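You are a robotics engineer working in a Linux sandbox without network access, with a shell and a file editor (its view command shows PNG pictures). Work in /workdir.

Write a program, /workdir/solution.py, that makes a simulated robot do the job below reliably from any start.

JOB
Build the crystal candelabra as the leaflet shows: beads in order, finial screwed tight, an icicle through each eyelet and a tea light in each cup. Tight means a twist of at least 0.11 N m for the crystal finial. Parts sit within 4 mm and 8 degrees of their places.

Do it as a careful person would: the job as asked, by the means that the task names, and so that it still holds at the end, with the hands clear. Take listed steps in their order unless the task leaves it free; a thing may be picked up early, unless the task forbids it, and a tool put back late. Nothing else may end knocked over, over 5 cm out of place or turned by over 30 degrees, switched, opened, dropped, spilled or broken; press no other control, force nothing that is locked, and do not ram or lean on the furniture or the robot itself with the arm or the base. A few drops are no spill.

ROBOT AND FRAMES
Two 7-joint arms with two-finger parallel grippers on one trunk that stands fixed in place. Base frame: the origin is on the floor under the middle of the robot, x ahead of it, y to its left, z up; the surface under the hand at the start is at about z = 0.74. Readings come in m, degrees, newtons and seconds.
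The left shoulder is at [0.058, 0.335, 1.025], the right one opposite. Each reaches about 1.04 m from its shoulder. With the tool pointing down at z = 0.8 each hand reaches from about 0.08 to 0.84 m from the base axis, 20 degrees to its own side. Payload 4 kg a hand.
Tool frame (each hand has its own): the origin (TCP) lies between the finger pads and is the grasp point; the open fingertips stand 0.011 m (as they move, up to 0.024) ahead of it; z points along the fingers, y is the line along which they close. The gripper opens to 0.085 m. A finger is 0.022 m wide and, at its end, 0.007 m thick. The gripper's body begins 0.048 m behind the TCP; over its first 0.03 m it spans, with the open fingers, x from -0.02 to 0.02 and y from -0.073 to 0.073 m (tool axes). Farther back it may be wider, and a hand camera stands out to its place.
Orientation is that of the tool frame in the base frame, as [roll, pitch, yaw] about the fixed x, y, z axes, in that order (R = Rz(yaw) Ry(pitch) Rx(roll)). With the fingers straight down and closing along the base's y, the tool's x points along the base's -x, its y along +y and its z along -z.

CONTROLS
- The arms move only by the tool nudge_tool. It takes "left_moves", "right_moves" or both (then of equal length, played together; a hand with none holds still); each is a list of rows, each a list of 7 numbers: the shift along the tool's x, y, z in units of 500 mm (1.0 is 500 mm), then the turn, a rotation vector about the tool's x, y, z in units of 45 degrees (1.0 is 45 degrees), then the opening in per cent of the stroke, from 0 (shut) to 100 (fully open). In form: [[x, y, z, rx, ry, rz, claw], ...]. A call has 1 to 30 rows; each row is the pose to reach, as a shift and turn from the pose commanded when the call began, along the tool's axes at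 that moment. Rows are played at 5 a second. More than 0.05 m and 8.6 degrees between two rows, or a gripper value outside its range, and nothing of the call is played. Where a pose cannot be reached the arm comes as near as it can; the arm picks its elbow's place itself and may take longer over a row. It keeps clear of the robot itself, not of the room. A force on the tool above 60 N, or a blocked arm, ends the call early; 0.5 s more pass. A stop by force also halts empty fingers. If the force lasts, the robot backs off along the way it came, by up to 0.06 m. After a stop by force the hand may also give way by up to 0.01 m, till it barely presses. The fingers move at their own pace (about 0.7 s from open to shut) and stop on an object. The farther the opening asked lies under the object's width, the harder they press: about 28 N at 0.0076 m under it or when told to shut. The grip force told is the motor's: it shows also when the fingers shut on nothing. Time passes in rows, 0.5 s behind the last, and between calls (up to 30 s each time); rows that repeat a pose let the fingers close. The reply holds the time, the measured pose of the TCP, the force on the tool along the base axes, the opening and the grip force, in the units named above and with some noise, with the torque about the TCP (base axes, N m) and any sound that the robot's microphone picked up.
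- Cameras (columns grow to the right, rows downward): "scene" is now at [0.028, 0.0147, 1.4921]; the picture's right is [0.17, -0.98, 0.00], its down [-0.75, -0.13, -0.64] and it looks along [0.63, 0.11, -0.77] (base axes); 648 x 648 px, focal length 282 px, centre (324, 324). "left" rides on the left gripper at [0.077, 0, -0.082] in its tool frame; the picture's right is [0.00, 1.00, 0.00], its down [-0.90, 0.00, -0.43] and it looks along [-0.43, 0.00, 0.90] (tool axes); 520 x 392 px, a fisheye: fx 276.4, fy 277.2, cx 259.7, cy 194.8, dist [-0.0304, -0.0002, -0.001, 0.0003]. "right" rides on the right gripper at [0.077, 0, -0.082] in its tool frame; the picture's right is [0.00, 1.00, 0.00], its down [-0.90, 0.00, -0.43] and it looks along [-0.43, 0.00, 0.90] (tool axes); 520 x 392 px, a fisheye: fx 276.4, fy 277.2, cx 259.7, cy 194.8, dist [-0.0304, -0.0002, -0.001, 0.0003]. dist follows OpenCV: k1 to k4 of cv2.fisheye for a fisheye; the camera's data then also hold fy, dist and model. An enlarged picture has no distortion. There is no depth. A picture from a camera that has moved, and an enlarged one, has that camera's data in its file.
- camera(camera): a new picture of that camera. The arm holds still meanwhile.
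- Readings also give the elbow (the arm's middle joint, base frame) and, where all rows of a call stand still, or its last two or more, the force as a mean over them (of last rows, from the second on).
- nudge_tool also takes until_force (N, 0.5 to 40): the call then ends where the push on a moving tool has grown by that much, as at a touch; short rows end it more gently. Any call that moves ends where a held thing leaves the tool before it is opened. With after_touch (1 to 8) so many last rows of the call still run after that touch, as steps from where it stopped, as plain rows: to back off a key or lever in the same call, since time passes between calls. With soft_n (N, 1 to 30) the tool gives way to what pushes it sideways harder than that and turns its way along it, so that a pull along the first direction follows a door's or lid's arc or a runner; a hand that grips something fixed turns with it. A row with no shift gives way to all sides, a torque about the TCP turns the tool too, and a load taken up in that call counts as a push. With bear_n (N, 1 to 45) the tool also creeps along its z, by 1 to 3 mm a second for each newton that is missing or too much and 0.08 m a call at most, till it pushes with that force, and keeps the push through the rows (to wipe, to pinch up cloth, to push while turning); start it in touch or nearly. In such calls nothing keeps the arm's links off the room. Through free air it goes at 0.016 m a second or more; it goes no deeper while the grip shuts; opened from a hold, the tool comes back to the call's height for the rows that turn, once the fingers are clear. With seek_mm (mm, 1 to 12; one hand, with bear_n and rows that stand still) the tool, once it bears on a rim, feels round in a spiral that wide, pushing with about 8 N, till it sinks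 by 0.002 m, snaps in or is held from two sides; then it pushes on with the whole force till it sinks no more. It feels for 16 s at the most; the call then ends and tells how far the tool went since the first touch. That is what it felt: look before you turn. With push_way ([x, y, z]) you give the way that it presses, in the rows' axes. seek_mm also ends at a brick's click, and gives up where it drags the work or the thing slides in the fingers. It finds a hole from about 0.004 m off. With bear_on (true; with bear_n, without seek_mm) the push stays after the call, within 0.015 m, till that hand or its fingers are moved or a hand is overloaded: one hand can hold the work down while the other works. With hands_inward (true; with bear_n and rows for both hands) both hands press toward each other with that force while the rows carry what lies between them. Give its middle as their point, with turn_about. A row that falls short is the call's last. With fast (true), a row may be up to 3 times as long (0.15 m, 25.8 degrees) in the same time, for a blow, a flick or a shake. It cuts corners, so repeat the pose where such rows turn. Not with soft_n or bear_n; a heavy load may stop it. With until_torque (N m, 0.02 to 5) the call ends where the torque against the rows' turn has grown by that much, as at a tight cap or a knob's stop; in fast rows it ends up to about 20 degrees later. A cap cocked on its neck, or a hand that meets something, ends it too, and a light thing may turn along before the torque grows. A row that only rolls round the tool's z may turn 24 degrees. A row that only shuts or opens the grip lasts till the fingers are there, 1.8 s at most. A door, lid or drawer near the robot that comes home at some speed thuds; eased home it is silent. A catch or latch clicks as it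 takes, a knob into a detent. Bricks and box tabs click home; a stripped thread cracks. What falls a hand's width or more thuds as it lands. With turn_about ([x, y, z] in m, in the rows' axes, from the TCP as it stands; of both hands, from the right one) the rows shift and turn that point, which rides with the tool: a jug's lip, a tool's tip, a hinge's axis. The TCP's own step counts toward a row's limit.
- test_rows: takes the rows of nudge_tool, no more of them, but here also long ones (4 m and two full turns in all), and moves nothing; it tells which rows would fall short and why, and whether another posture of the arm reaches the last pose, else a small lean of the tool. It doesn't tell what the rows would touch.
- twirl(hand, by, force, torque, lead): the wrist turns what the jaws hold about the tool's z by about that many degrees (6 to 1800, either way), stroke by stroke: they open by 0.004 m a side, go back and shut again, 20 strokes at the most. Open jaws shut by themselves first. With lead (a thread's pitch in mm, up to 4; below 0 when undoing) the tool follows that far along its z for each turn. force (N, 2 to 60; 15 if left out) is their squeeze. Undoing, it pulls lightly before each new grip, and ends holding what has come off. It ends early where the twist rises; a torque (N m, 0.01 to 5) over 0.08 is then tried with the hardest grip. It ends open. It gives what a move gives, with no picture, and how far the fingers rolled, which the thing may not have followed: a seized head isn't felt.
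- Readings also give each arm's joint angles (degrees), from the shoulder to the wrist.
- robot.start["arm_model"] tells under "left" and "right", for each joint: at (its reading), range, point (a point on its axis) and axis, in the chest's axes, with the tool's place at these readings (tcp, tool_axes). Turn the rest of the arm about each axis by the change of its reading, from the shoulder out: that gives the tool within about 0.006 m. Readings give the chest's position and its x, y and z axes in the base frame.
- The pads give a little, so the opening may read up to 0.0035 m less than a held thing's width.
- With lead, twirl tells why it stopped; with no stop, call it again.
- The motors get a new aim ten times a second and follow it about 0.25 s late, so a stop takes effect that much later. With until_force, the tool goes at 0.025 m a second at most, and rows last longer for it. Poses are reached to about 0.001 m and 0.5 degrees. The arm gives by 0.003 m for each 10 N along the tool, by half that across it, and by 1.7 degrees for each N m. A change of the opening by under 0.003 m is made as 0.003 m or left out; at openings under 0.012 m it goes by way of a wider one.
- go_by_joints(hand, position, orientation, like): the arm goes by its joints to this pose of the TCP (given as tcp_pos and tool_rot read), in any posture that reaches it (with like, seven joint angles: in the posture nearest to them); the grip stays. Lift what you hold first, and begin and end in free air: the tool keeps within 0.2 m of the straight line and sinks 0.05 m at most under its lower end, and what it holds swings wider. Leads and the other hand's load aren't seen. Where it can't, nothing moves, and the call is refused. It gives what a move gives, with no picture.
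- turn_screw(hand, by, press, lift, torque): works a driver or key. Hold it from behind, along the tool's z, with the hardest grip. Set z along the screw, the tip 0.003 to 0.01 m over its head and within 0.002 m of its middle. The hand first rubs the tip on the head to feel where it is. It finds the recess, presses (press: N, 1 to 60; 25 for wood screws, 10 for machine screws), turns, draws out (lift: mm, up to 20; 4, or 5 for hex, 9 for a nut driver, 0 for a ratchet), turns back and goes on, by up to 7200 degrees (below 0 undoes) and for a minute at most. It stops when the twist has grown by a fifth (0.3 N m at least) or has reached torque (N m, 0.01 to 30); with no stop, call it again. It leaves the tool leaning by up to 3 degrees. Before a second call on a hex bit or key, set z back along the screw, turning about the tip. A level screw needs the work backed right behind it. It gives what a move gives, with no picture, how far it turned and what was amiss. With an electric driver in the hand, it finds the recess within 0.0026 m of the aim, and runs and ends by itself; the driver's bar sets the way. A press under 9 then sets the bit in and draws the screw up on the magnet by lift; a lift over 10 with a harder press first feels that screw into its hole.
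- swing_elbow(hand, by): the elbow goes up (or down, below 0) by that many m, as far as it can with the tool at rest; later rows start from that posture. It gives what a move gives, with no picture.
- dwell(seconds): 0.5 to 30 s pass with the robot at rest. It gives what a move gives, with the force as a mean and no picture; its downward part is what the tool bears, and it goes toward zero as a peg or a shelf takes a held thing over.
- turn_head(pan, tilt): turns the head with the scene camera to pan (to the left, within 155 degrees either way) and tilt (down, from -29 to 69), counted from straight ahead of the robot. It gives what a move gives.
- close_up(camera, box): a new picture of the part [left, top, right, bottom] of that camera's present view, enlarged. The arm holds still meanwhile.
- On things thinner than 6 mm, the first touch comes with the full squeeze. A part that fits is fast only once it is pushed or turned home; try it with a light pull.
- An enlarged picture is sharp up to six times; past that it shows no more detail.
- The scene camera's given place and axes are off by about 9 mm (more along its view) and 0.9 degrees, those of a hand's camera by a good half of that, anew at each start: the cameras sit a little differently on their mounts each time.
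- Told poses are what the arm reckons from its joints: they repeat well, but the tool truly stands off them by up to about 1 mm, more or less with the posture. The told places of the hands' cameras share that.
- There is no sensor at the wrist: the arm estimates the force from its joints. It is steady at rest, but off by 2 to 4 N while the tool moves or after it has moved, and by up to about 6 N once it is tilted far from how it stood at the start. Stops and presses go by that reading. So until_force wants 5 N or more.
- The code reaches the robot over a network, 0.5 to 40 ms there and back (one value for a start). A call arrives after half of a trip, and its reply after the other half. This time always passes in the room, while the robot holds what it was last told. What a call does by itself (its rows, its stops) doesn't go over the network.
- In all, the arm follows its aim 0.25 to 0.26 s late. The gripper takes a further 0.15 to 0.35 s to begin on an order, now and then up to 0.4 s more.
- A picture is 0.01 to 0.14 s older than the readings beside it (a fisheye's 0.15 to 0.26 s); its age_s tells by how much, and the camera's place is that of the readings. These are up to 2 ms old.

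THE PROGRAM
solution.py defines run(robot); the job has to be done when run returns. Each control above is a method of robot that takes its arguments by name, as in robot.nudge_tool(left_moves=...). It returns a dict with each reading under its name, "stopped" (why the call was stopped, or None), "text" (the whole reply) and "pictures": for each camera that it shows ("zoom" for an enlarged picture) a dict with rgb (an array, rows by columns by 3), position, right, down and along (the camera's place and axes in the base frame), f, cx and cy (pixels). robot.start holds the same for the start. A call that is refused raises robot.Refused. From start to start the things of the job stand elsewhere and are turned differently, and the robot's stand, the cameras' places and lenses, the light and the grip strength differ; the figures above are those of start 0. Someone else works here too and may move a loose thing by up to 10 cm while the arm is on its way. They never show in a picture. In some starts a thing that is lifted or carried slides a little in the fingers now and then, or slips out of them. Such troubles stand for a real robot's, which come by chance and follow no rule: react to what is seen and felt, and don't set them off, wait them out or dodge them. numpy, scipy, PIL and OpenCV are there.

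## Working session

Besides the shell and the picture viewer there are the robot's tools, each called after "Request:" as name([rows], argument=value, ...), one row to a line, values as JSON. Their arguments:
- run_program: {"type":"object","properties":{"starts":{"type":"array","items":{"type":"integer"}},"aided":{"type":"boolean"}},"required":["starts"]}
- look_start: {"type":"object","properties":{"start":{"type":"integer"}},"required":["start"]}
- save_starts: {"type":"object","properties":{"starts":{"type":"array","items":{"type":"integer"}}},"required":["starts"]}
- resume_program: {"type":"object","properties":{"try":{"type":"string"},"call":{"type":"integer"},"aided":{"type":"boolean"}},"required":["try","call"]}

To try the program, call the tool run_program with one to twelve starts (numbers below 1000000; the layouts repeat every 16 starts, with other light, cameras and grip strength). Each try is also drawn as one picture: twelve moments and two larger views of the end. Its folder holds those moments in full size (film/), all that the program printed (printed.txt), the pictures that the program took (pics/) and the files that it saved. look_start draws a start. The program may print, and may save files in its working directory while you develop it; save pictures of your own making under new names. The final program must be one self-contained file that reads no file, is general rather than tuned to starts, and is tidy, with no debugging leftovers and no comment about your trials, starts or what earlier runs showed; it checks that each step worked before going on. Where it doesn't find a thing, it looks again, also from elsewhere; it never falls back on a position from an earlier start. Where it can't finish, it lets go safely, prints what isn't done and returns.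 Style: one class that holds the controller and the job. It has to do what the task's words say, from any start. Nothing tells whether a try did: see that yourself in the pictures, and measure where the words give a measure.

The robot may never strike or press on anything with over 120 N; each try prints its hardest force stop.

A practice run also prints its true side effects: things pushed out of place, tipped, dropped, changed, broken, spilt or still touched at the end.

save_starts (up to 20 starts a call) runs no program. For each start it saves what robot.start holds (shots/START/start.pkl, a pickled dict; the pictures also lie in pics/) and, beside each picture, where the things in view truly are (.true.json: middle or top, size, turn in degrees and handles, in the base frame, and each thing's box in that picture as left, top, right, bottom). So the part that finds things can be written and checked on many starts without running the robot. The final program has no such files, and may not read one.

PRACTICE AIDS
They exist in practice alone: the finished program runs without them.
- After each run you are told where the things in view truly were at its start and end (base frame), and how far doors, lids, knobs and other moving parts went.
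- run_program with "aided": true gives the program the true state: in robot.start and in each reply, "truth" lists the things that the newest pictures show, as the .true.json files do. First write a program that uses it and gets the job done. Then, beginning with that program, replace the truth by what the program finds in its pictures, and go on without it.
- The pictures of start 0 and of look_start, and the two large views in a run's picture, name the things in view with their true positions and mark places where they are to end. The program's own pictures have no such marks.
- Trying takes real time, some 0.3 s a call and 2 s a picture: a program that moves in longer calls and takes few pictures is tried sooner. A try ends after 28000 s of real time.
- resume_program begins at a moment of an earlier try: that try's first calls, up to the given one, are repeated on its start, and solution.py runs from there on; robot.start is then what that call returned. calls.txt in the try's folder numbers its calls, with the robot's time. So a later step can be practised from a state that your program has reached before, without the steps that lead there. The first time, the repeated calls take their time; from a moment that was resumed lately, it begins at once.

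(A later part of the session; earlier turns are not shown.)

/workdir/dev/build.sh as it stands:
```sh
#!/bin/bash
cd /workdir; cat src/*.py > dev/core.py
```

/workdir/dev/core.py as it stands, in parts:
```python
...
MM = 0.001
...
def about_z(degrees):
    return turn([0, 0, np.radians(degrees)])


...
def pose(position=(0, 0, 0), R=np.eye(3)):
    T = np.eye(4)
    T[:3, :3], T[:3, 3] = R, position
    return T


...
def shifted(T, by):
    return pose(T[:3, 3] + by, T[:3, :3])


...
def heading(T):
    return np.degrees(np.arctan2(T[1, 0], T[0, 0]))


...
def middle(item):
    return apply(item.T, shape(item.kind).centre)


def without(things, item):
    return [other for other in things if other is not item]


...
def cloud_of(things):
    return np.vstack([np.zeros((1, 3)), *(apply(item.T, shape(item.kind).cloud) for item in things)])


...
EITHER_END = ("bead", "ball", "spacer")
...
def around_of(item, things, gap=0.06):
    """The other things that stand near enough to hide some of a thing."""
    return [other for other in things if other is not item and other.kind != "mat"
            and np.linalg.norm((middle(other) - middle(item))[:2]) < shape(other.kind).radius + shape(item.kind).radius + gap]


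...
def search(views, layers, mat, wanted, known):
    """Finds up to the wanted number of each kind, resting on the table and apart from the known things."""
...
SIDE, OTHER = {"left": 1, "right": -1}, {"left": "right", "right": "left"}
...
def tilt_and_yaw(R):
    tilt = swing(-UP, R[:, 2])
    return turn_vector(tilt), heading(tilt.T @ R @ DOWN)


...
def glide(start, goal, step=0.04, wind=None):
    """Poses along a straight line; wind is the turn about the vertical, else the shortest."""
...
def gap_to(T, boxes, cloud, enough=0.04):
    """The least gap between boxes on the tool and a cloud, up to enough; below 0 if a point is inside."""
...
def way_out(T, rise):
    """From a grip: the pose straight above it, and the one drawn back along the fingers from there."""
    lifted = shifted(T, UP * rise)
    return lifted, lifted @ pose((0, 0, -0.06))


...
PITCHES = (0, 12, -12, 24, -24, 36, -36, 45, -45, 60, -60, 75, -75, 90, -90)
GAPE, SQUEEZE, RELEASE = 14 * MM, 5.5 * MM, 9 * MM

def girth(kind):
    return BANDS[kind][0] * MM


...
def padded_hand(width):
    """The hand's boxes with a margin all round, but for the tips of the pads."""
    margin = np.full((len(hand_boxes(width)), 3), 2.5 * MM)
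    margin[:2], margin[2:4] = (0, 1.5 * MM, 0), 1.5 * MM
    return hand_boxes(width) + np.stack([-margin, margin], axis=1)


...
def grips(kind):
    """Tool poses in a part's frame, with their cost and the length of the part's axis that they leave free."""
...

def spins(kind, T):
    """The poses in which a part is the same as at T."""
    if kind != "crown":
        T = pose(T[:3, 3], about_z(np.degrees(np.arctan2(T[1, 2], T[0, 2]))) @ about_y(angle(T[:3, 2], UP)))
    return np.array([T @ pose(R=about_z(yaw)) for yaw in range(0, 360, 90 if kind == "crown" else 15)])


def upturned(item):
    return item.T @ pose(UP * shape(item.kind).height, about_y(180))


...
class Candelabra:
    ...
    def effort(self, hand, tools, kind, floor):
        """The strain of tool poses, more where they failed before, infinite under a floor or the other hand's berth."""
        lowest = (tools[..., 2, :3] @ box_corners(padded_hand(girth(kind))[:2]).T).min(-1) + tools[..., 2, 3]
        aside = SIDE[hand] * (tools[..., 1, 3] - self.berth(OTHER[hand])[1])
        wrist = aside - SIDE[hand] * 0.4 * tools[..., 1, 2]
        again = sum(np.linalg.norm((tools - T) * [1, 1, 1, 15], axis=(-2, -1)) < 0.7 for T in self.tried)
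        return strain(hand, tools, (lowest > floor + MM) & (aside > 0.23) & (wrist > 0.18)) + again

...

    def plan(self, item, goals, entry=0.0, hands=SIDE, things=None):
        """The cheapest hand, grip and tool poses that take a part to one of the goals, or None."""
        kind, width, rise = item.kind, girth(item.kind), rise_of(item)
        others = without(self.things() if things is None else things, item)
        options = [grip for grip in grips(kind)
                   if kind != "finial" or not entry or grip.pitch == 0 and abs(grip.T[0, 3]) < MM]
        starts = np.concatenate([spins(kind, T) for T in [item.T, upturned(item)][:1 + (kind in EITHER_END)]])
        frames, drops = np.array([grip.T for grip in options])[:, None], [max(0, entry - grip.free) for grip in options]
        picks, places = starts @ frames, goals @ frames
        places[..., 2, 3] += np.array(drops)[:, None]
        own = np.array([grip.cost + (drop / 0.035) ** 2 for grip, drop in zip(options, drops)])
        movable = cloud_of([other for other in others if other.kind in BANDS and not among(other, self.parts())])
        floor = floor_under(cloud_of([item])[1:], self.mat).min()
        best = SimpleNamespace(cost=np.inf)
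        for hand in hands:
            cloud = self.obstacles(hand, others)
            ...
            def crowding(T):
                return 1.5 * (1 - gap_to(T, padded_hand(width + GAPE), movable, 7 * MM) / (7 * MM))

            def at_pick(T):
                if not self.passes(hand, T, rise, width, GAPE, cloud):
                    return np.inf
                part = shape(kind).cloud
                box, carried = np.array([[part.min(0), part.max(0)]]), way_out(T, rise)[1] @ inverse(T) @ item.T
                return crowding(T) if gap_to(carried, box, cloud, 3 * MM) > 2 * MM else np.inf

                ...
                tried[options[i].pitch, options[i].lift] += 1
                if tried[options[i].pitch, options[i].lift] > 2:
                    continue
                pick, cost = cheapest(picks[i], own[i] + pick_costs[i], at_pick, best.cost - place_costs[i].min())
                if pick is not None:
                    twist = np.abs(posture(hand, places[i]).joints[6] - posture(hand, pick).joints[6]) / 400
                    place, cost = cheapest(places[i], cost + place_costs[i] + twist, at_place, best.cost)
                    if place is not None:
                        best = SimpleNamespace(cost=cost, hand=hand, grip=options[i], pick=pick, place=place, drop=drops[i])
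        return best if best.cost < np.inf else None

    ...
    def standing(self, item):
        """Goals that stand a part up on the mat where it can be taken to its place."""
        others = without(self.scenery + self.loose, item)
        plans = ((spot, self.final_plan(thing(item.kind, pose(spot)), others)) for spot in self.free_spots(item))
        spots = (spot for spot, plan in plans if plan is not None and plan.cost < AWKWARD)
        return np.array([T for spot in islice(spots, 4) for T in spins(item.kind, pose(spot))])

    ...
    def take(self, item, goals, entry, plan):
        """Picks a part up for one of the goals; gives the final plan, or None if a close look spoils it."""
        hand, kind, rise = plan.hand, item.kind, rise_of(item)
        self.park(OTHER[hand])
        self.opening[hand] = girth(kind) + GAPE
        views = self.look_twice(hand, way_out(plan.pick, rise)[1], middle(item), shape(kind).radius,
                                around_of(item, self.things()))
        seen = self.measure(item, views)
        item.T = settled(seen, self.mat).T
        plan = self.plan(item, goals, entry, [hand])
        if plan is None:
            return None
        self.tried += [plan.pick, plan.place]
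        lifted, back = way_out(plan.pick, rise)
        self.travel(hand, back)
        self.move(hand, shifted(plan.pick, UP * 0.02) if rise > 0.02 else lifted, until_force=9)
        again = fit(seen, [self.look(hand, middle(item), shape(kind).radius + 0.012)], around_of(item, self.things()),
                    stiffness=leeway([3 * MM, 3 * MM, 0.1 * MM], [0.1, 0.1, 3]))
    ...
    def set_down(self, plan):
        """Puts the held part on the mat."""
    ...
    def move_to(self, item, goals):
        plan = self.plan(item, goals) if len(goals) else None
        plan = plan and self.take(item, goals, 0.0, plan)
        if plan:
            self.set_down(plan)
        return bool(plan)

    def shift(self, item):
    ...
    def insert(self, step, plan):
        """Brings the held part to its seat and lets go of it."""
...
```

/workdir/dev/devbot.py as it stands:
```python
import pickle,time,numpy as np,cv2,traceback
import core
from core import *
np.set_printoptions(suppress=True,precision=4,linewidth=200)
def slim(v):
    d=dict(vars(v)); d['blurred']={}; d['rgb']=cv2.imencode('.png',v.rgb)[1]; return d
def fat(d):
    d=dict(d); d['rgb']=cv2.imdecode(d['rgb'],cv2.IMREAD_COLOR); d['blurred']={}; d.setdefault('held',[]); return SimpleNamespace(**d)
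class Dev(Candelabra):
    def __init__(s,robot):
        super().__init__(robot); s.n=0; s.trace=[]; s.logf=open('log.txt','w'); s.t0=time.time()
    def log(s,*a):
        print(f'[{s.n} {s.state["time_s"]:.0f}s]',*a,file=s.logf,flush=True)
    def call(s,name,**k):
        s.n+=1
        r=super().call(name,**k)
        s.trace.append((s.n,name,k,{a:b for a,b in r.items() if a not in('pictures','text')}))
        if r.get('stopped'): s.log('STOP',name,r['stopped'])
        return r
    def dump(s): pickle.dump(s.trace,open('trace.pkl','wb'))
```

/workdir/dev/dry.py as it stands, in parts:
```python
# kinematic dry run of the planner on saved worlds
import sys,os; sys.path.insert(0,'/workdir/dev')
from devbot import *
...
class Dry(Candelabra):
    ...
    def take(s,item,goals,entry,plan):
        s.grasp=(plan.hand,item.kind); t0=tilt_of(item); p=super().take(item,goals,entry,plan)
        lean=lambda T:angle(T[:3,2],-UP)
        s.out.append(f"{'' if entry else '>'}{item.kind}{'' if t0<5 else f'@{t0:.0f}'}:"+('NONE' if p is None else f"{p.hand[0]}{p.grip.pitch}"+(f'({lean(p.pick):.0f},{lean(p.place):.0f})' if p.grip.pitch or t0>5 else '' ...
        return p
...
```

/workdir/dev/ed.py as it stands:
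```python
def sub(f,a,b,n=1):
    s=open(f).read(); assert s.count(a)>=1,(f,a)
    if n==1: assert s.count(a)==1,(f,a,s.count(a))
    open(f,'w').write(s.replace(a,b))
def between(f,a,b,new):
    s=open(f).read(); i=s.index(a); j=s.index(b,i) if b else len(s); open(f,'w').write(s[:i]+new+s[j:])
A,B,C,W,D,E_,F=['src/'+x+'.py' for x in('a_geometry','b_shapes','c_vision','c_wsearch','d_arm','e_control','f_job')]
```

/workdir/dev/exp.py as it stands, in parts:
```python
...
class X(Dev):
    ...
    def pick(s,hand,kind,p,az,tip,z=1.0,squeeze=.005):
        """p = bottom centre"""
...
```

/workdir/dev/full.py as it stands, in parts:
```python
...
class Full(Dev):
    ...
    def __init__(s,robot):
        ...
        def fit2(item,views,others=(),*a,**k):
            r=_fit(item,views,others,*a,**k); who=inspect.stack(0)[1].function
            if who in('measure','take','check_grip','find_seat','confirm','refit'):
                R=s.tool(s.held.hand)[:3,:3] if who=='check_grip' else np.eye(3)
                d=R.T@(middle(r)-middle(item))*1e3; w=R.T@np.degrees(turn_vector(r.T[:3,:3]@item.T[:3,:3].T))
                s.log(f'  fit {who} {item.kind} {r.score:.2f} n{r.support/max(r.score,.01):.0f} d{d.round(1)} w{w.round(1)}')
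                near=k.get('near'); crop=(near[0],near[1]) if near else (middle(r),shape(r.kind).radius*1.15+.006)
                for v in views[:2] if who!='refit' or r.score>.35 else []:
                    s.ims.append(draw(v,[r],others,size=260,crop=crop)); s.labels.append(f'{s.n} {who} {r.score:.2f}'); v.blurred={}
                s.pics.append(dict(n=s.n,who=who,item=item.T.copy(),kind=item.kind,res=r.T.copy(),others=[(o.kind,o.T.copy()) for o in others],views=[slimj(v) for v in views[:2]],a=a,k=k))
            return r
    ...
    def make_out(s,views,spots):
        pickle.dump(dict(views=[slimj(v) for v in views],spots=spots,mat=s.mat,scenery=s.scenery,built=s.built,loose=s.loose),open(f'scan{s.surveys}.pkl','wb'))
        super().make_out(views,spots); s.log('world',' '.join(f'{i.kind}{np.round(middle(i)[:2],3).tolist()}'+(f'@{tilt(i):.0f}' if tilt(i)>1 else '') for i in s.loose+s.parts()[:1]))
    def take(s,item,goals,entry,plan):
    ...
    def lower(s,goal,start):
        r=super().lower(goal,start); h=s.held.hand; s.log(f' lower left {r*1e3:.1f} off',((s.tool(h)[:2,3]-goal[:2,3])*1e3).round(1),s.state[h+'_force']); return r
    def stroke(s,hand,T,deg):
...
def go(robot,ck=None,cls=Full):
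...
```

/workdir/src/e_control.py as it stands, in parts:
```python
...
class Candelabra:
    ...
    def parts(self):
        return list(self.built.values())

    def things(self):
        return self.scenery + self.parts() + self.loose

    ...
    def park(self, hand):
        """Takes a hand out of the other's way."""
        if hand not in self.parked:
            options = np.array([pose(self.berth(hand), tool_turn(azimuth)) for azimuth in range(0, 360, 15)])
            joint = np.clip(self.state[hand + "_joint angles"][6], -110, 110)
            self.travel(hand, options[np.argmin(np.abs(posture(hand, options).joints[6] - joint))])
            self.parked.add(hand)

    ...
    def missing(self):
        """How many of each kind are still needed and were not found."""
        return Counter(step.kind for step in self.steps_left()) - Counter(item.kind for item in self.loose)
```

```bash
cd /workdir; cat > dev/d1.py <<'E'
from dry import *
c=Dry(20); c.out=[]; c.park('right'); c.park('left')
f=[i for i in c.loose if i.kind=='foot'][0]
print(f.T[:3,3],[(o.kind,middle(o).round(3),round(heading(o.T))) for o in around_of(f,c.things())])
up=c.standing(f); print(len(up),up[::24,:3,3])
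for dz in(0,):
  for dx in(-1,0,1):
    for dy in (-1,0,1):
        T=f.T.copy(); f.T=shifted(T,np.array([dx,dy,dz])*MM); p=c.plan(f,up); f.T=T
        print(dx,dy,p and (p.hand,p.grip.pitch,p.grip.lift,round(p.cost,1),round(tilt_and_yaw(p.pick[:3,:3])[1])))
E
python dev/d1.py; python - <<'E'
import cv2
im=cv2.imread('/workdir/runs/015_start4/s00_foot.jpg'); cv2.imwrite('/workdir/m.jpg',im[:260,:1040])
E
```

```text
[0.5803 0.2079 0.748 ] [('leaflet', array([0.789, 0.271, 0.879]), 10), ('icicle rack', array([0.505, 0.26 , 0.776]), 13), ('base', array([0.497, 0.142, 0.84 ]), 13), ('icicle', array([0.485, 0.256, 0.788]), 13), ('icicle', array([0.526, 0.265, 0.788]), 13), ('icicle', array([0.567, 0.275, 0.788]), 13)]
96 [[ 0.6463  0.0073  0.748 ]
 [ 0.6598 -0.0512  0.748 ]
 [ 0.3494  0.2928  0.748 ]
 [ 0.6733 -0.1096  0.748 ]]
-1 -1 None
-1 0 None
-1 1 None
0 -1 None
0 0 None
0 1 None
1 -1 ('left', -24, 0, np.float64(3.5), 155)
1 0 None
1 1 None
```

View /workdir/m.jpg

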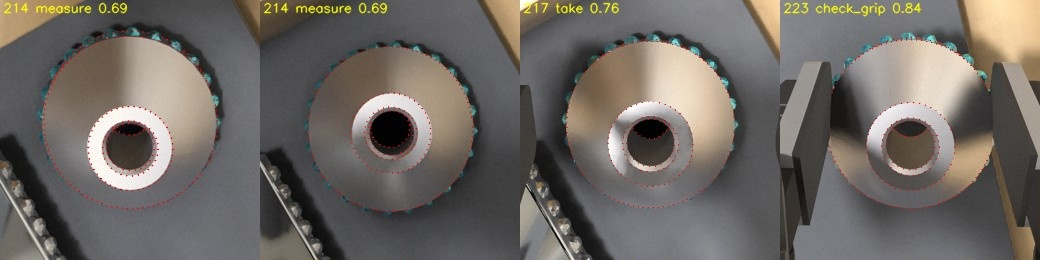

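```bash
cd /workdir; cat > dev/d1.py <<'E'
from dry import *
c=Dry(20); c.out=[]; c.park('right'); c.park('left')
f=[i for i in c.loose if i.kind=='foot'][0]; others=without(c.things(),f); R=[]
for g in grips('foot'):
    if g.lift: continue
    for yaw in range(0,360,5):
        T=f.T@pose(R=about_z(yaw))@g.T
        for h in SIDE:
            e=c.effort(h,T[None],'foot',MAT_TOP)[0]
            if e==np.inf: continue
            l,b=way_out(T,.02); path=[T]+glide(T,l,.012)+glide(l,b,.015)
            r=[min((min(gap_to(P,padded_hand(girth('foot')+gp),cloud_of([o]).astype('f4'),.01) for P in path),o.kind) for o in others if o.kind in('base','icicle rack','leaflet')) for gp in(.014,.008)]
            R.append((r[1][0],h,g.pitch,round(tilt_and_yaw(T[:3,:3])[1]),round(e,1),[(round(a*1e3,1),k) for a,k in r]))
seen=set()
for r in sorted(R,reverse=True):
    if r[0]>0.001 and r[1:4] not in seen and len(seen)<22: seen.add(r[1:4]); print(*r[1:5],*[f'{a} {k}' for a,k in r[5]])
E
python dev/d1.py
```

```text
left 0 143 0.2 1.2 base 3.1 base
left -36 148 2.6 2.6 base 2.6 base
right 24 -107 0.6 1.4 icicle rack 1.5 base
left 24 -107 0.5 1.4 icicle rack 1.5 base
left -24 153 0.6 0.4 icicle rack 1.4 icicle rack
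left -36 143 2.3 1.0 base 1.3 base
left 0 138 0.2 -0.4 base 1.3 base
```

```bash
cd /workdir; python - <<'E'
import sys; sys.path.insert(0,'dev')
from ed import *
sub(D,'GAPE, SQUEEZE, RELEASE = 14 * MM, 5.5 * MM, 9 * MM','GAPE, NARROW, SQUEEZE, RELEASE = 14 * MM, 8 * MM, 5.5 * MM, 9 * MM')
sub(D,'def spins(kind, T):','def spins(kind, T, step=15):')
sub(D,'90 if kind == "crown" else 15)','90 if kind == "crown" else step)')
sub(F,'hands=SIDE, things=None):','hands=SIDE, things=None, gape=GAPE):')
sub(F,'''        starts = np.concatenate([spins(kind, T) for T in [item.T, upturned(item)][:1 + (kind in EITHER_END)]])
''','''        ends = [item.T, upturned(item)] if kind in EITHER_END else [item.T]
        starts = np.concatenate([spins(kind, T, 15 if gape == GAPE else 4) for T in ends])
''')
sub(F,'padded_hand(width + GAPE), movable','padded_hand(width + gape), movable')
sub(F,'rise, width, GAPE, cloud)','rise, width, gape, cloud)')
sub(F,'''                        best = SimpleNamespace(cost=cost, hand=hand, grip=options[i], pick=pick, place=place, drop=drops[i])''','''                        best = SimpleNamespace(cost=cost, hand=hand, grip=options[i], gape=gape, pick=pick, place=place,
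                                               drop=drops[i])''')
sub(F,'''        self.opening[hand] = girth(kind) + GAPE
        views''','''        self.opening[hand] = girth(kind) + plan.gape
        views''')
sub(F,'self.plan(item, goals, entry, [hand])','self.plan(item, goals, entry, [hand], gape=plan.gape)')
sub(F,'''        plan = self.plan(item, goals) if len(goals) else None
        plan = plan and self.take(item, goals, 0.0, plan)
        if plan:
            self.set_down(plan)
        return bool(plan)
''','''        """Moves a part to one of some goals on the mat, if need be with the fingers barely open."""
        for gape in (GAPE, NARROW) if len(goals) else ():
            plan = self.plan(item, goals, gape=gape)
            if plan := plan and self.take(item, goals, 0.0, plan):
                self.set_down(plan)
                return True
        return False
''')
E
bash dev/build.sh; (python dev/dry.py 0 8 > o1.txt 2>&1 &); python dev/dry.py 20 11; sleep 3; cat o1.txt
cat > solution.py <<'E'
import sys
sys.path.insert(0,'/workdir/dev')
from full import *
def run(robot): go(robot)
E
cat > dev/sm.py <<'E'
# compact summary of runs: python dev/sm.py 018 [start]
import sys,glob,re
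for d in sorted(glob.glob(f'/workdir/runs/{sys.argv[1]}_start{sys.argv[2] if len(sys.argv)>2 else "*"}')):
    print('==',d.split('/')[-1]); L=open(d+'/log.txt').read().split('\n'); step=''; tw=[]
    for l in L:
        if ' STEP ' in l: step=' '.join(l.split()[3:5]); continue
        m=re.search(r'fit (\w+) (\w+) ([\d.]+) n(\d+) d\[(.*?)\] w\[(.*?)\]',l)
        if m:
            dd=[abs(float(x)) for x in m[5].split()]; w=[abs(float(x)) for x in m[6].split()]
            if m[1]!='refit' and (float(m[3])<.45 or max(dd[:2])>2.8 or dd[2]>3.5 or m[1]!='measure' and max(w)>4.5) and 'slid' not in l: print(step,'|',re.sub(' +',' ',l))
        elif 'lower left' in l:
            if float(l.split()[4])>(2 if 'finial' not in step else 7.5): print(step,'|',l)
        elif ' stroke ' in l: tw.append((int(l.split()[3]),float(l.split()[5])))
        elif ' take ' in l:
            if 'aside' in l and 'finial' not in l: print(step,'|',re.sub(' +',' ',l))
        elif ' took ' in l:
            if 'None' in l: print(step,'|',l)
        elif ' world ' in l: 
            if 'missing {}' not in l: print(l[:14],l[l.index('missing'):])
        elif 'STOP' in l and 'finial' in step: pass
        elif l: print(step,'|',l[:130])
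    if tw: print('  twist',max([t for a,t in tw if a<2100]+[0]),tw[-4:])
E
python - <<'E'
import sys; sys.path.insert(0,'/workdir/dev')
from ed import *
sub('dev/full.py',"for i in s.loose+s.parts()[:1]))","for i in s.loose+s.parts()[:1]),'missing',dict(s.missing()))")
sub('dev/full.py',"w{w.round(1)}')","w{w.round(1)}'+(' slid' if who=='check_grip' and a else ''))\n                if who=='check_grip' and a and r.score<=s.last+.08: return r\n                s.last=r.score")
E
nproc; free -g
```

```text
20 cpu 18 robot 928s calls 465 looks 176 >foot:l-24(24,24) 3.0 | foot:l-45(45,45) 5.0 | bead:r24(24,24)d10 1.8 | spacer:l0d52 2.9 | ball:r12(12,12)d31 1.7 | spacer:r0d4 1.6 | crown:l0 0.9 | bead:r0 0.4 | >finial@90:r75(15,15) 1.4 | >finial@90:r-45(45,45) 4.7 | finial:r0 0.7 | icicle:l0 0.2 | icicle:l0 0.5 | icicle:l0 0.5 | icicle:l0 0.4 | cup:l-12(12,12) 0.8 | cup:r12(12,12) 0.8 | cup:r0 0.2 | cup:r-12(12,12) 0.8 | light@22:l0(22,0) 1.6 | light:l-12(12,12) 2.2 | light@17:r0(17,0) 1.2 | light:r-12(12,12) 1.8
11 cpu 18 robot 901s calls 452 looks 172 foot:l-45(45,45) 5.1 | bead:l24(24,24)d10 2.0 | spacer@21:l-36(15,36) 2.8 | ball:r0d32 1.2 | spacer:r0d4 1.1 | crown:l0 0.7 | bead:r0 0.6 | >finial@89:r45(44,45) 4.2 | finial:r0 0.3 | icicle:r0 0.4 | icicle:r0 0.5 | icicle:r0 0.3 | icicle:l0 0.4 | cup:r12(12,12) 0.9 | cup@50:r-45(5,45) 2.3 | cup@44:r36(13,36) 3.0 | >cup@66:r60(15,6) 2.5 | cup@66:r36(30,36) 2.3 | light:r0 1.0 | light:r0 1.0 | light:r-12(12,12) 1.9 | light@18:l-36(18,36) 3.5
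0 cpu 21 robot 925s calls 466 looks 176 foot@18:l-45(31,45) 5.0 | bead:r24(24,24)d10 1.8 | spacer:r0d52 3.3 | ball:r12(12,12)d31 1.4 | >spacer:l12(12,12) 3.4 | spacer:r0d4 1.2 | >finial@88:r90(2,2) 2.5 | crown:l0 0.4 | bead:r12(12,12) 0.9 | >finial@88:r45(43,45) 3.3 | finial:l0 0.7 | icicle:l0 0.2 | icicle:l0 0.2 | icicle:l0 0.5 | icicle:l0 0.7 | cup:l12(12,12) 0.8 | cup:r12(12,12) 1.0 | cup:r0 0.2 | cup:r-12(12,12) 0.8 | light:r12(12,12) 2.3 | light:l0 1.4 | light:r-12(12,12) 1.8 | light@15:r0(15,0) 2.1
2
               total        used        free      shared  buff/cache   available
Mem:               3           0           3           0           0           3
Swap:              0           0           0
```

Request:
run_program(starts=[2,3,5,7,9,12])

```text
start 2: the program ran to its end; ended at 1145 s after 910 calls; force stops 0; side effects: none; picture: runs/018_start2/film.png
truly, at the start (base frame, m): candelabra base middle [0.621, -0.029, 0.84], turned -77.0 degrees; silver stem foot middle [0.79, -0.217, 0.761], turned 38.0 degrees; teal crystal bead middle [0.539, -0.069, 0.762], turned -78.0 degrees; rhinestone spacer middle [0.774, -0.084, 0.753], turned -57.0 degrees; clear crystal ball middle [0.778, -0.3, 0.767], turned -77.0 degrees; rhinestone spacer middle [0.667, -0.332, 0.753], turned 14.0 degrees; candelabra crown middle [0.596, 0.227, 0.757], turned -77.0 degrees; teal crystal bead middle [0.543, -0.437, 0.762], turned 160.0 degrees; crystal peg cup middle [0.553, -0.329, 0.765], turned 13.0 degrees; gold tea light middle [0.383, 0.147, 0.765], turned -6.0 degrees; teal icicle middle [0.567, 0.074, 0.787], turned -77.0 degrees; crystal peg cup middle [0.777, -0.379, 0.765], turned -175.0 degrees; gold tea light middle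 [0.423, 0.313, 0.767], turned 109.0 degrees; teal icicle middle [0.608, 0.084, 0.787], turned -77.0 degrees; crystal peg cup middle [0.482, -0.115, 0.765], turned 122.0 degrees; gold tea light middle [0.416, 0.063, 0.767], turned 114.0 degrees
truly, at the end (base frame, m): candelabra base middle [0.62, -0.029, 0.84], turned -77.0 degrees; silver stem foot middle [0.62, -0.029, 0.774], turned 73.0 degrees; teal crystal bead middle [0.621, -0.029, 0.905], turned -73.0 degrees; rhinestone spacer middle [0.621, -0.029, 0.868], turned -46.0 degrees; clear crystal ball middle [0.621, -0.03, 0.844], turned -49.0 degrees; rhinestone spacer middle [0.621, -0.03, 0.82], turned 55.0 degrees; candelabra crown middle [0.62, -0.03, 0.882], turned -77.0 degrees; teal crystal bead middle [0.621, -0.03, 0.801], turned -142.0 degrees; crystal peg cup middle [0.552, -0.329, 0.765], turned 13.0 degrees; gold tea light middle [0.382, 0.146, 0.765], turned -6.0 degrees; teal icicle middle [0.579, -0.095, 0.865], turned -105.0 degrees; crystal peg cup middle [0.696, -0.012, 0.893], turned -141.0 degrees; gold tea light middle [0.423, 0.313, 0.767], turned 109.0 degrees; teal icicle middle [0.687, -0.071, 0.865], turned -4.0 degrees; crystal peg cup middle [0.482, -0.115, 0.765], turned 122.0 degrees; gold tea light middle [0.416, 0.063, 0.767], turned 114.0 degrees
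built 13 calls 910

start 3: the program ran to its end; ended at 794 s after 890 calls; force stops 0; side effects: none; picture: runs/018_start3/film.png
truly, at the start (base frame, m): candelabra base middle [0.635, 0.001, 0.84], turned 84.0 degrees; silver stem foot middle [0.701, -0.116, 0.761], turned -91.0 degrees; teal crystal bead middle [0.477, 0.116, 0.762], turned -155.0 degrees; rhinestone spacer middle [0.729, 0.024, 0.753], turned -76.0 degrees; clear crystal ball middle [0.731, -0.181, 0.767], turned 150.0 degrees; rhinestone spacer middle [0.691, -0.273, 0.753], turned 169.0 degrees; candelabra crown middle [0.651, 0.395, 0.757], turned 87.0 degrees; teal crystal bead middle [0.455, -0.091, 0.762], turned -9.0 degrees; crystal peg cup middle [0.477, 0.028, 0.762], turned 20.0 degrees; gold tea light middle [0.423, 0.278, 0.764], turned -101.0 degrees; teal icicle middle [0.587, 0.204, 0.787], turned -91.0 degrees; crystal peg cup middle [0.622, -0.179, 0.765], turned -72.0 degrees; gold tea light middle [0.426, 0.467, 0.764], turned 116.0 degrees; teal icicle middle [0.629, 0.203, 0.787], turned -91.0 degrees; crystal peg cup middle [0.446, -0.212, 0.765], turned -27.0 degrees; gold tea light middle [0.522, 0.189, 0.767], turned 66.0 degrees
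truly, at the end (base frame, m): candelabra base middle [0.635, 0.001, 0.84], turned 85.0 degrees; silver stem foot middle [0.636, 0.001, 0.774], turned -86.0 degrees; teal crystal bead middle [0.635, 0.001, 0.801], turned 136.0 degrees; rhinestone spacer middle [0.729, 0.024, 0.753], turned -76.0 degrees; clear crystal ball middle [0.682, -0.123, 0.767], turned -176.0 degrees; rhinestone spacer middle [0.635, 0.0, 0.82], turned -154.0 degrees; candelabra crown middle [0.651, 0.395, 0.757], turned 87.0 degrees; teal crystal bead middle [0.455, -0.091, 0.762], turned -9.0 degrees; crystal peg cup middle [0.477, 0.028, 0.762], turned 20.0 degrees; gold tea light middle [0.422, 0.278, 0.764], turned -101.0 degrees; teal icicle middle [0.587, 0.204, 0.787], turned -91.0 degrees; crystal peg cup middle [0.622, -0.179, 0.765], turned -72.0 degrees; gold tea light middle [0.426, 0.467, 0.764], turned 116.0 degrees; teal icicle middle [0.629, 0.203, 0.787], turned -91.0 degrees; crystal peg cup middle [0.446, -0.212, 0.765], turned -27.0 degrees; gold tea light middle [0.522, 0.189, 0.767], turned 66.0 degrees
built 3 calls 890

start 5: the program ran to its end; ended at 836 s after 933 calls; force stops 0; side effects: none; picture: runs/018_start5/film.png
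truly, at the start (base frame, m): candelabra base middle [0.636, -0.022, 0.84], turned -84.0 degrees; silver stem foot middle [0.742, -0.048, 0.761], turned 98.0 degrees; teal crystal bead middle [0.445, -0.238, 0.762], turned -6.0 degrees; rhinestone spacer middle [0.737, 0.017, 0.753], turned -119.0 degrees; clear crystal ball middle [0.685, -0.267, 0.767], turned -166.0 degrees; rhinestone spacer middle [0.708, -0.387, 0.753], turned -14.0 degrees; candelabra crown middle [0.628, 0.242, 0.757], turned -86.0 degrees; teal crystal bead middle [0.434, -0.028, 0.762], turned 171.0 degrees; crystal peg cup middle [0.489, -0.382, 0.765], turned -41.0 degrees; gold tea light middle [0.446, 0.203, 0.767], turned -60.0 degrees; teal icicle middle [0.574, 0.096, 0.787], turned -86.0 degrees; crystal peg cup middle [0.583, -0.203, 0.762], turned -166.0 degrees; gold tea light middle [0.41, 0.322, 0.767], turned 174.0 degrees; teal icicle middle [0.616, 0.099, 0.787], turned -86.0 degrees; crystal peg cup middle [0.444, -0.14, 0.765], turned -11.0 degrees; gold tea light middle [0.479, 0.367, 0.765], turned -163.0 degrees
truly, at the end (base frame, m): candelabra base middle [0.636, -0.022, 0.84], turned -84.0 degrees; silver stem foot middle [0.636, -0.022, 0.774], turned 129.0 degrees; teal crystal bead middle [0.445, -0.238, 0.762], turned -6.0 degrees; rhinestone spacer middle [0.636, -0.022, 0.868], turned -115.0 degrees; clear crystal ball middle [0.636, -0.022, 0.844], turned -162.0 degrees; rhinestone spacer middle [0.635, -0.023, 0.82], turned 28.0 degrees; candelabra crown middle [0.636, -0.022, 0.882], turned 5.0 degrees; teal crystal bead middle [0.636, -0.022, 0.801], turned -170.0 degrees; crystal peg cup middle [0.489, -0.382, 0.765], turned -41.0 degrees; gold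 tea light middle [0.446, 0.203, 0.767], turned -60.0 degrees; teal icicle middle [0.574, 0.096, 0.787], turned -86.0 degrees; crystal peg cup middle [0.583, -0.203, 0.762], turned -166.0 degrees; gold tea light middle [0.41, 0.322, 0.767], turned 174.0 degrees; teal icicle middle [0.616, 0.099, 0.787], turned -86.0 degrees; crystal peg cup middle [0.444, -0.14, 0.765], turned -11.0 degrees; gold tea light middle [0.479, 0.367, 0.765], turned -163.0 degrees
built 6 calls 933

start 7: the program ran to its end; ended at 1155 s after 937 calls; force stops 0; side effects: none; picture: runs/018_start7/film.png
truly, at the start (base frame, m): candelabra base middle [0.533, -0.032, 0.84], turned -100.0 degrees; silver stem foot middle [0.601, -0.199, 0.761], turned 57.0 degrees; teal crystal bead middle [0.485, -0.181, 0.762], turned 74.0 degrees; rhinestone spacer middle [0.621, -0.067, 0.753], turned -25.0 degrees; clear crystal ball middle [0.705, -0.292, 0.759], turned 105.0 degrees; rhinestone spacer middle [0.315, -0.265, 0.753], turned 82.0 degrees; candelabra crown middle [0.633, 0.297, 0.757], turned 88.0 degrees; teal crystal bead middle [0.31, -0.37, 0.762], turned 92.0 degrees; crystal peg cup middle [0.406, -0.042, 0.765], turned -14.0 degrees; gold tea light middle [0.438, 0.388, 0.763], turned -138.0 degrees; teal icicle middle [0.524, 0.084, 0.787], turned -100.0 degrees; crystal peg cup middle [0.48, -0.406, 0.765], turned -114.0 degrees; gold tea light middle [0.462, 0.292, 0.767], turned -22.0 degrees; teal icicle middle [0.565, 0.077, 0.787], turned -100.0 degrees; crystal peg cup middle [0.343, -0.04, 0.757], turned -93.0 degrees; gold tea light middle [0.366, 0.134, 0.764], turned -78.0 degrees
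truly, at the end (base frame, m): candelabra base middle [0.533, -0.033, 0.84], turned -100.0 degrees; silver stem foot middle [0.533, -0.032, 0.774], turned 58.0 degrees; teal crystal bead middle [0.534, -0.033, 0.801], turned 92.0 degrees; rhinestone spacer middle [0.533, -0.033, 0.82], turned -19.0 degrees; clear crystal ball middle [0.534, -0.033, 0.844], turned 136.0 degrees; rhinestone spacer middle [0.534, -0.032, 0.868], turned -172.0 degrees; candelabra crown middle [0.534, -0.033, 0.882], turned 79.0 degrees; teal crystal bead middle [0.534, -0.033, 0.905], turned -146.0 degrees; crystal peg cup middle [0.406, -0.042, 0.765], turned -14.0 degrees; gold tea light middle [0.438, 0.388, 0.763], turned -138.0 degrees; teal icicle middle [0.598, 0.01, 0.865], turned -121.0 degrees; crystal peg cup middle [0.48, -0.406, 0.765], turned -114.0 degrees; gold tea light middle [0.462, 0.292, 0.767], turned -22.0 degrees; teal icicle middle [0.47, -0.076, 0.865], turned -111.0 degrees; crystal peg cup middle [0.343, -0.04, 0.757], turned -93.0 degrees; gold tea light middle [0.365, 0.134, 0.764], turned -78.0 degrees
built 12 calls 937

start 9: the program ran to its end; ended at 1070 s after 861 calls; force stops 0; side effects: none; picture: runs/018_start9/film.png
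truly, at the start (base frame, m): candelabra base middle [0.595, -0.064, 0.84], turned -98.0 degrees; silver stem foot middle [0.704, -0.03, 0.761], turned 77.0 degrees; teal crystal bead middle [0.39, -0.238, 0.762], turned 1.0 degrees; rhinestone spacer middle [0.722, -0.148, 0.753], turned -123.0 degrees; clear crystal ball middle [0.765, -0.353, 0.759], turned 69.0 degrees; rhinestone spacer middle [0.373, -0.381, 0.753], turned -128.0 degrees; candelabra crown middle [0.708, 0.189, 0.757], turned -92.0 degrees; teal crystal bead middle [0.648, -0.505, 0.754], turned 99.0 degrees; crystal peg cup middle [0.384, -0.321, 0.765], turned -92.0 degrees; gold tea light middle [0.674, 0.377, 0.759], turned 79.0 degrees; teal icicle middle [0.582, 0.052, 0.787], turned -98.0 degrees; crystal peg cup middle [0.576, -0.436, 0.765], turned -156.0 degrees; gold tea light middle [0.563, 0.376, 0.759], turned 146.0 degrees; teal icicle middle [0.624, 0.046, 0.787], turned -98.0 degrees; crystal peg cup middle [0.457, -0.03, 0.765], turned -13.0 degrees; gold tea light middle [0.428, 0.11, 0.765], turned 78.0 degrees
truly, at the end (base frame, m): candelabra base middle [0.595, -0.064, 0.84], turned -98.0 degrees; silver stem foot middle [0.595, -0.064, 0.774], turned 83.0 degrees; teal crystal bead middle [0.595, -0.064, 0.905], turned 90.0 degrees; rhinestone spacer middle [0.596, -0.064, 0.82], turned -102.0 degrees; clear crystal ball middle [0.595, -0.064, 0.844], turned 106.0 degrees; candelabra crown middle [0.595, -0.064, 0.882], turned -98.0 degrees; teal crystal bead middle [0.594, -0.064, 0.801], turned 155.0 degrees; crystal peg cup middle [0.384, -0.321, 0.765], turned -92.0 degrees; gold tea light middle [0.674, 0.377, 0.759], turned 79.0 degrees; teal icicle middle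 [0.549, -0.002, 0.865], turned -102.0 degrees; crystal peg cup middle [0.576, -0.436, 0.765], turned -156.0 degrees; gold tea light middle [0.563, 0.376, 0.759], turned 146.0 degrees; teal icicle middle [0.533, -0.111, 0.865], turned -113.0 degrees; crystal peg cup middle [0.672, -0.075, 0.893], turned 30.0 degrees; gold tea light middle [0.427, 0.11, 0.765], turned 78.0 degrees; teal icicle middle [0.658, -0.018, 0.865], turned -103.0 degrees
built 12 calls 861

start 12: the program ran to its end; ended at 865 s after 784 calls; force stops 0; side effects: cb finial is still touched; picture: runs/018_start12/film.png
truly, at the start (base frame, m): candelabra base middle [0.6, -0.011, 0.84], turned -99.0 degrees; silver stem foot middle [0.726, -0.045, 0.761], turned 58.0 degrees; teal crystal bead middle [0.576, -0.107, 0.762], turned -13.0 degrees; rhinestone spacer middle [0.718, -0.108, 0.753], turned -94.0 degrees; clear crystal ball middle [0.68, -0.303, 0.767], turned -129.0 degrees; rhinestone spacer middle [0.596, -0.213, 0.753], turned -136.0 degrees; candelabra crown middle [0.723, 0.3, 0.757], turned 88.0 degrees; teal crystal bead middle [0.412, -0.225, 0.762], turned 166.0 degrees; crystal peg cup middle [0.475, -0.016, 0.765], turned 147.0 degrees; gold tea light middle [0.616, 0.169, 0.767], turned -89.0 degrees; teal icicle middle [0.59, 0.105, 0.787], turned -99.0 degrees; crystal peg cup middle [0.398, -0.105, 0.757], turned -6.0 degrees; gold tea light middle [0.452, 0.278, 0.765], turned -142.0 degrees; teal icicle middle [0.631, 0.098, 0.787], turned -99.0 degrees; crystal peg cup middle [0.588, -0.401, 0.757], turned -11.0 degrees; gold tea light middle [0.473, 0.194, 0.767], turned -176.0 degrees
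truly, at the end (base frame, m): candelabra base middle [0.6, -0.011, 0.84], turned -99.0 degrees; silver stem foot middle [0.601, -0.012, 0.774], turned 74.0 degrees; teal crystal bead middle [0.601, -0.011, 0.801], turned -9.0 degrees; rhinestone spacer middle [0.601, -0.011, 0.868], turned -93.0 degrees; clear crystal ball middle [0.601, -0.011, 0.844], turned -98.0 degrees; rhinestone spacer middle [0.6, -0.011, 0.82], turned -97.0 degrees; candelabra crown middle [0.601, -0.012, 0.882], turned 82.0 degrees; teal crystal bead middle [0.6, -0.011, 0.905], turned 87.0 degrees; crystal peg cup middle [0.475, -0.016, 0.765], turned 147.0 degrees; gold tea light middle [0.616, 0.169, 0.767], turned -89.0 degrees; teal icicle middle [0.59, 0.105, 0.787], turned -99.0 degrees; crystal peg cup middle [0.398, -0.105, 0.757], turned -6.0 degrees; gold tea light middle [0.452, 0.278, 0.765], turned -142.0 degrees; teal icicle middle [0.631, 0.098, 0.787], turned -99.0 degrees; crystal peg cup middle [0.588, -0.401, 0.757], turned -11.0 degrees; gold tea light middle [0.473, 0.194, 0.767], turned -176.0 degrees
built 7 calls 784
```

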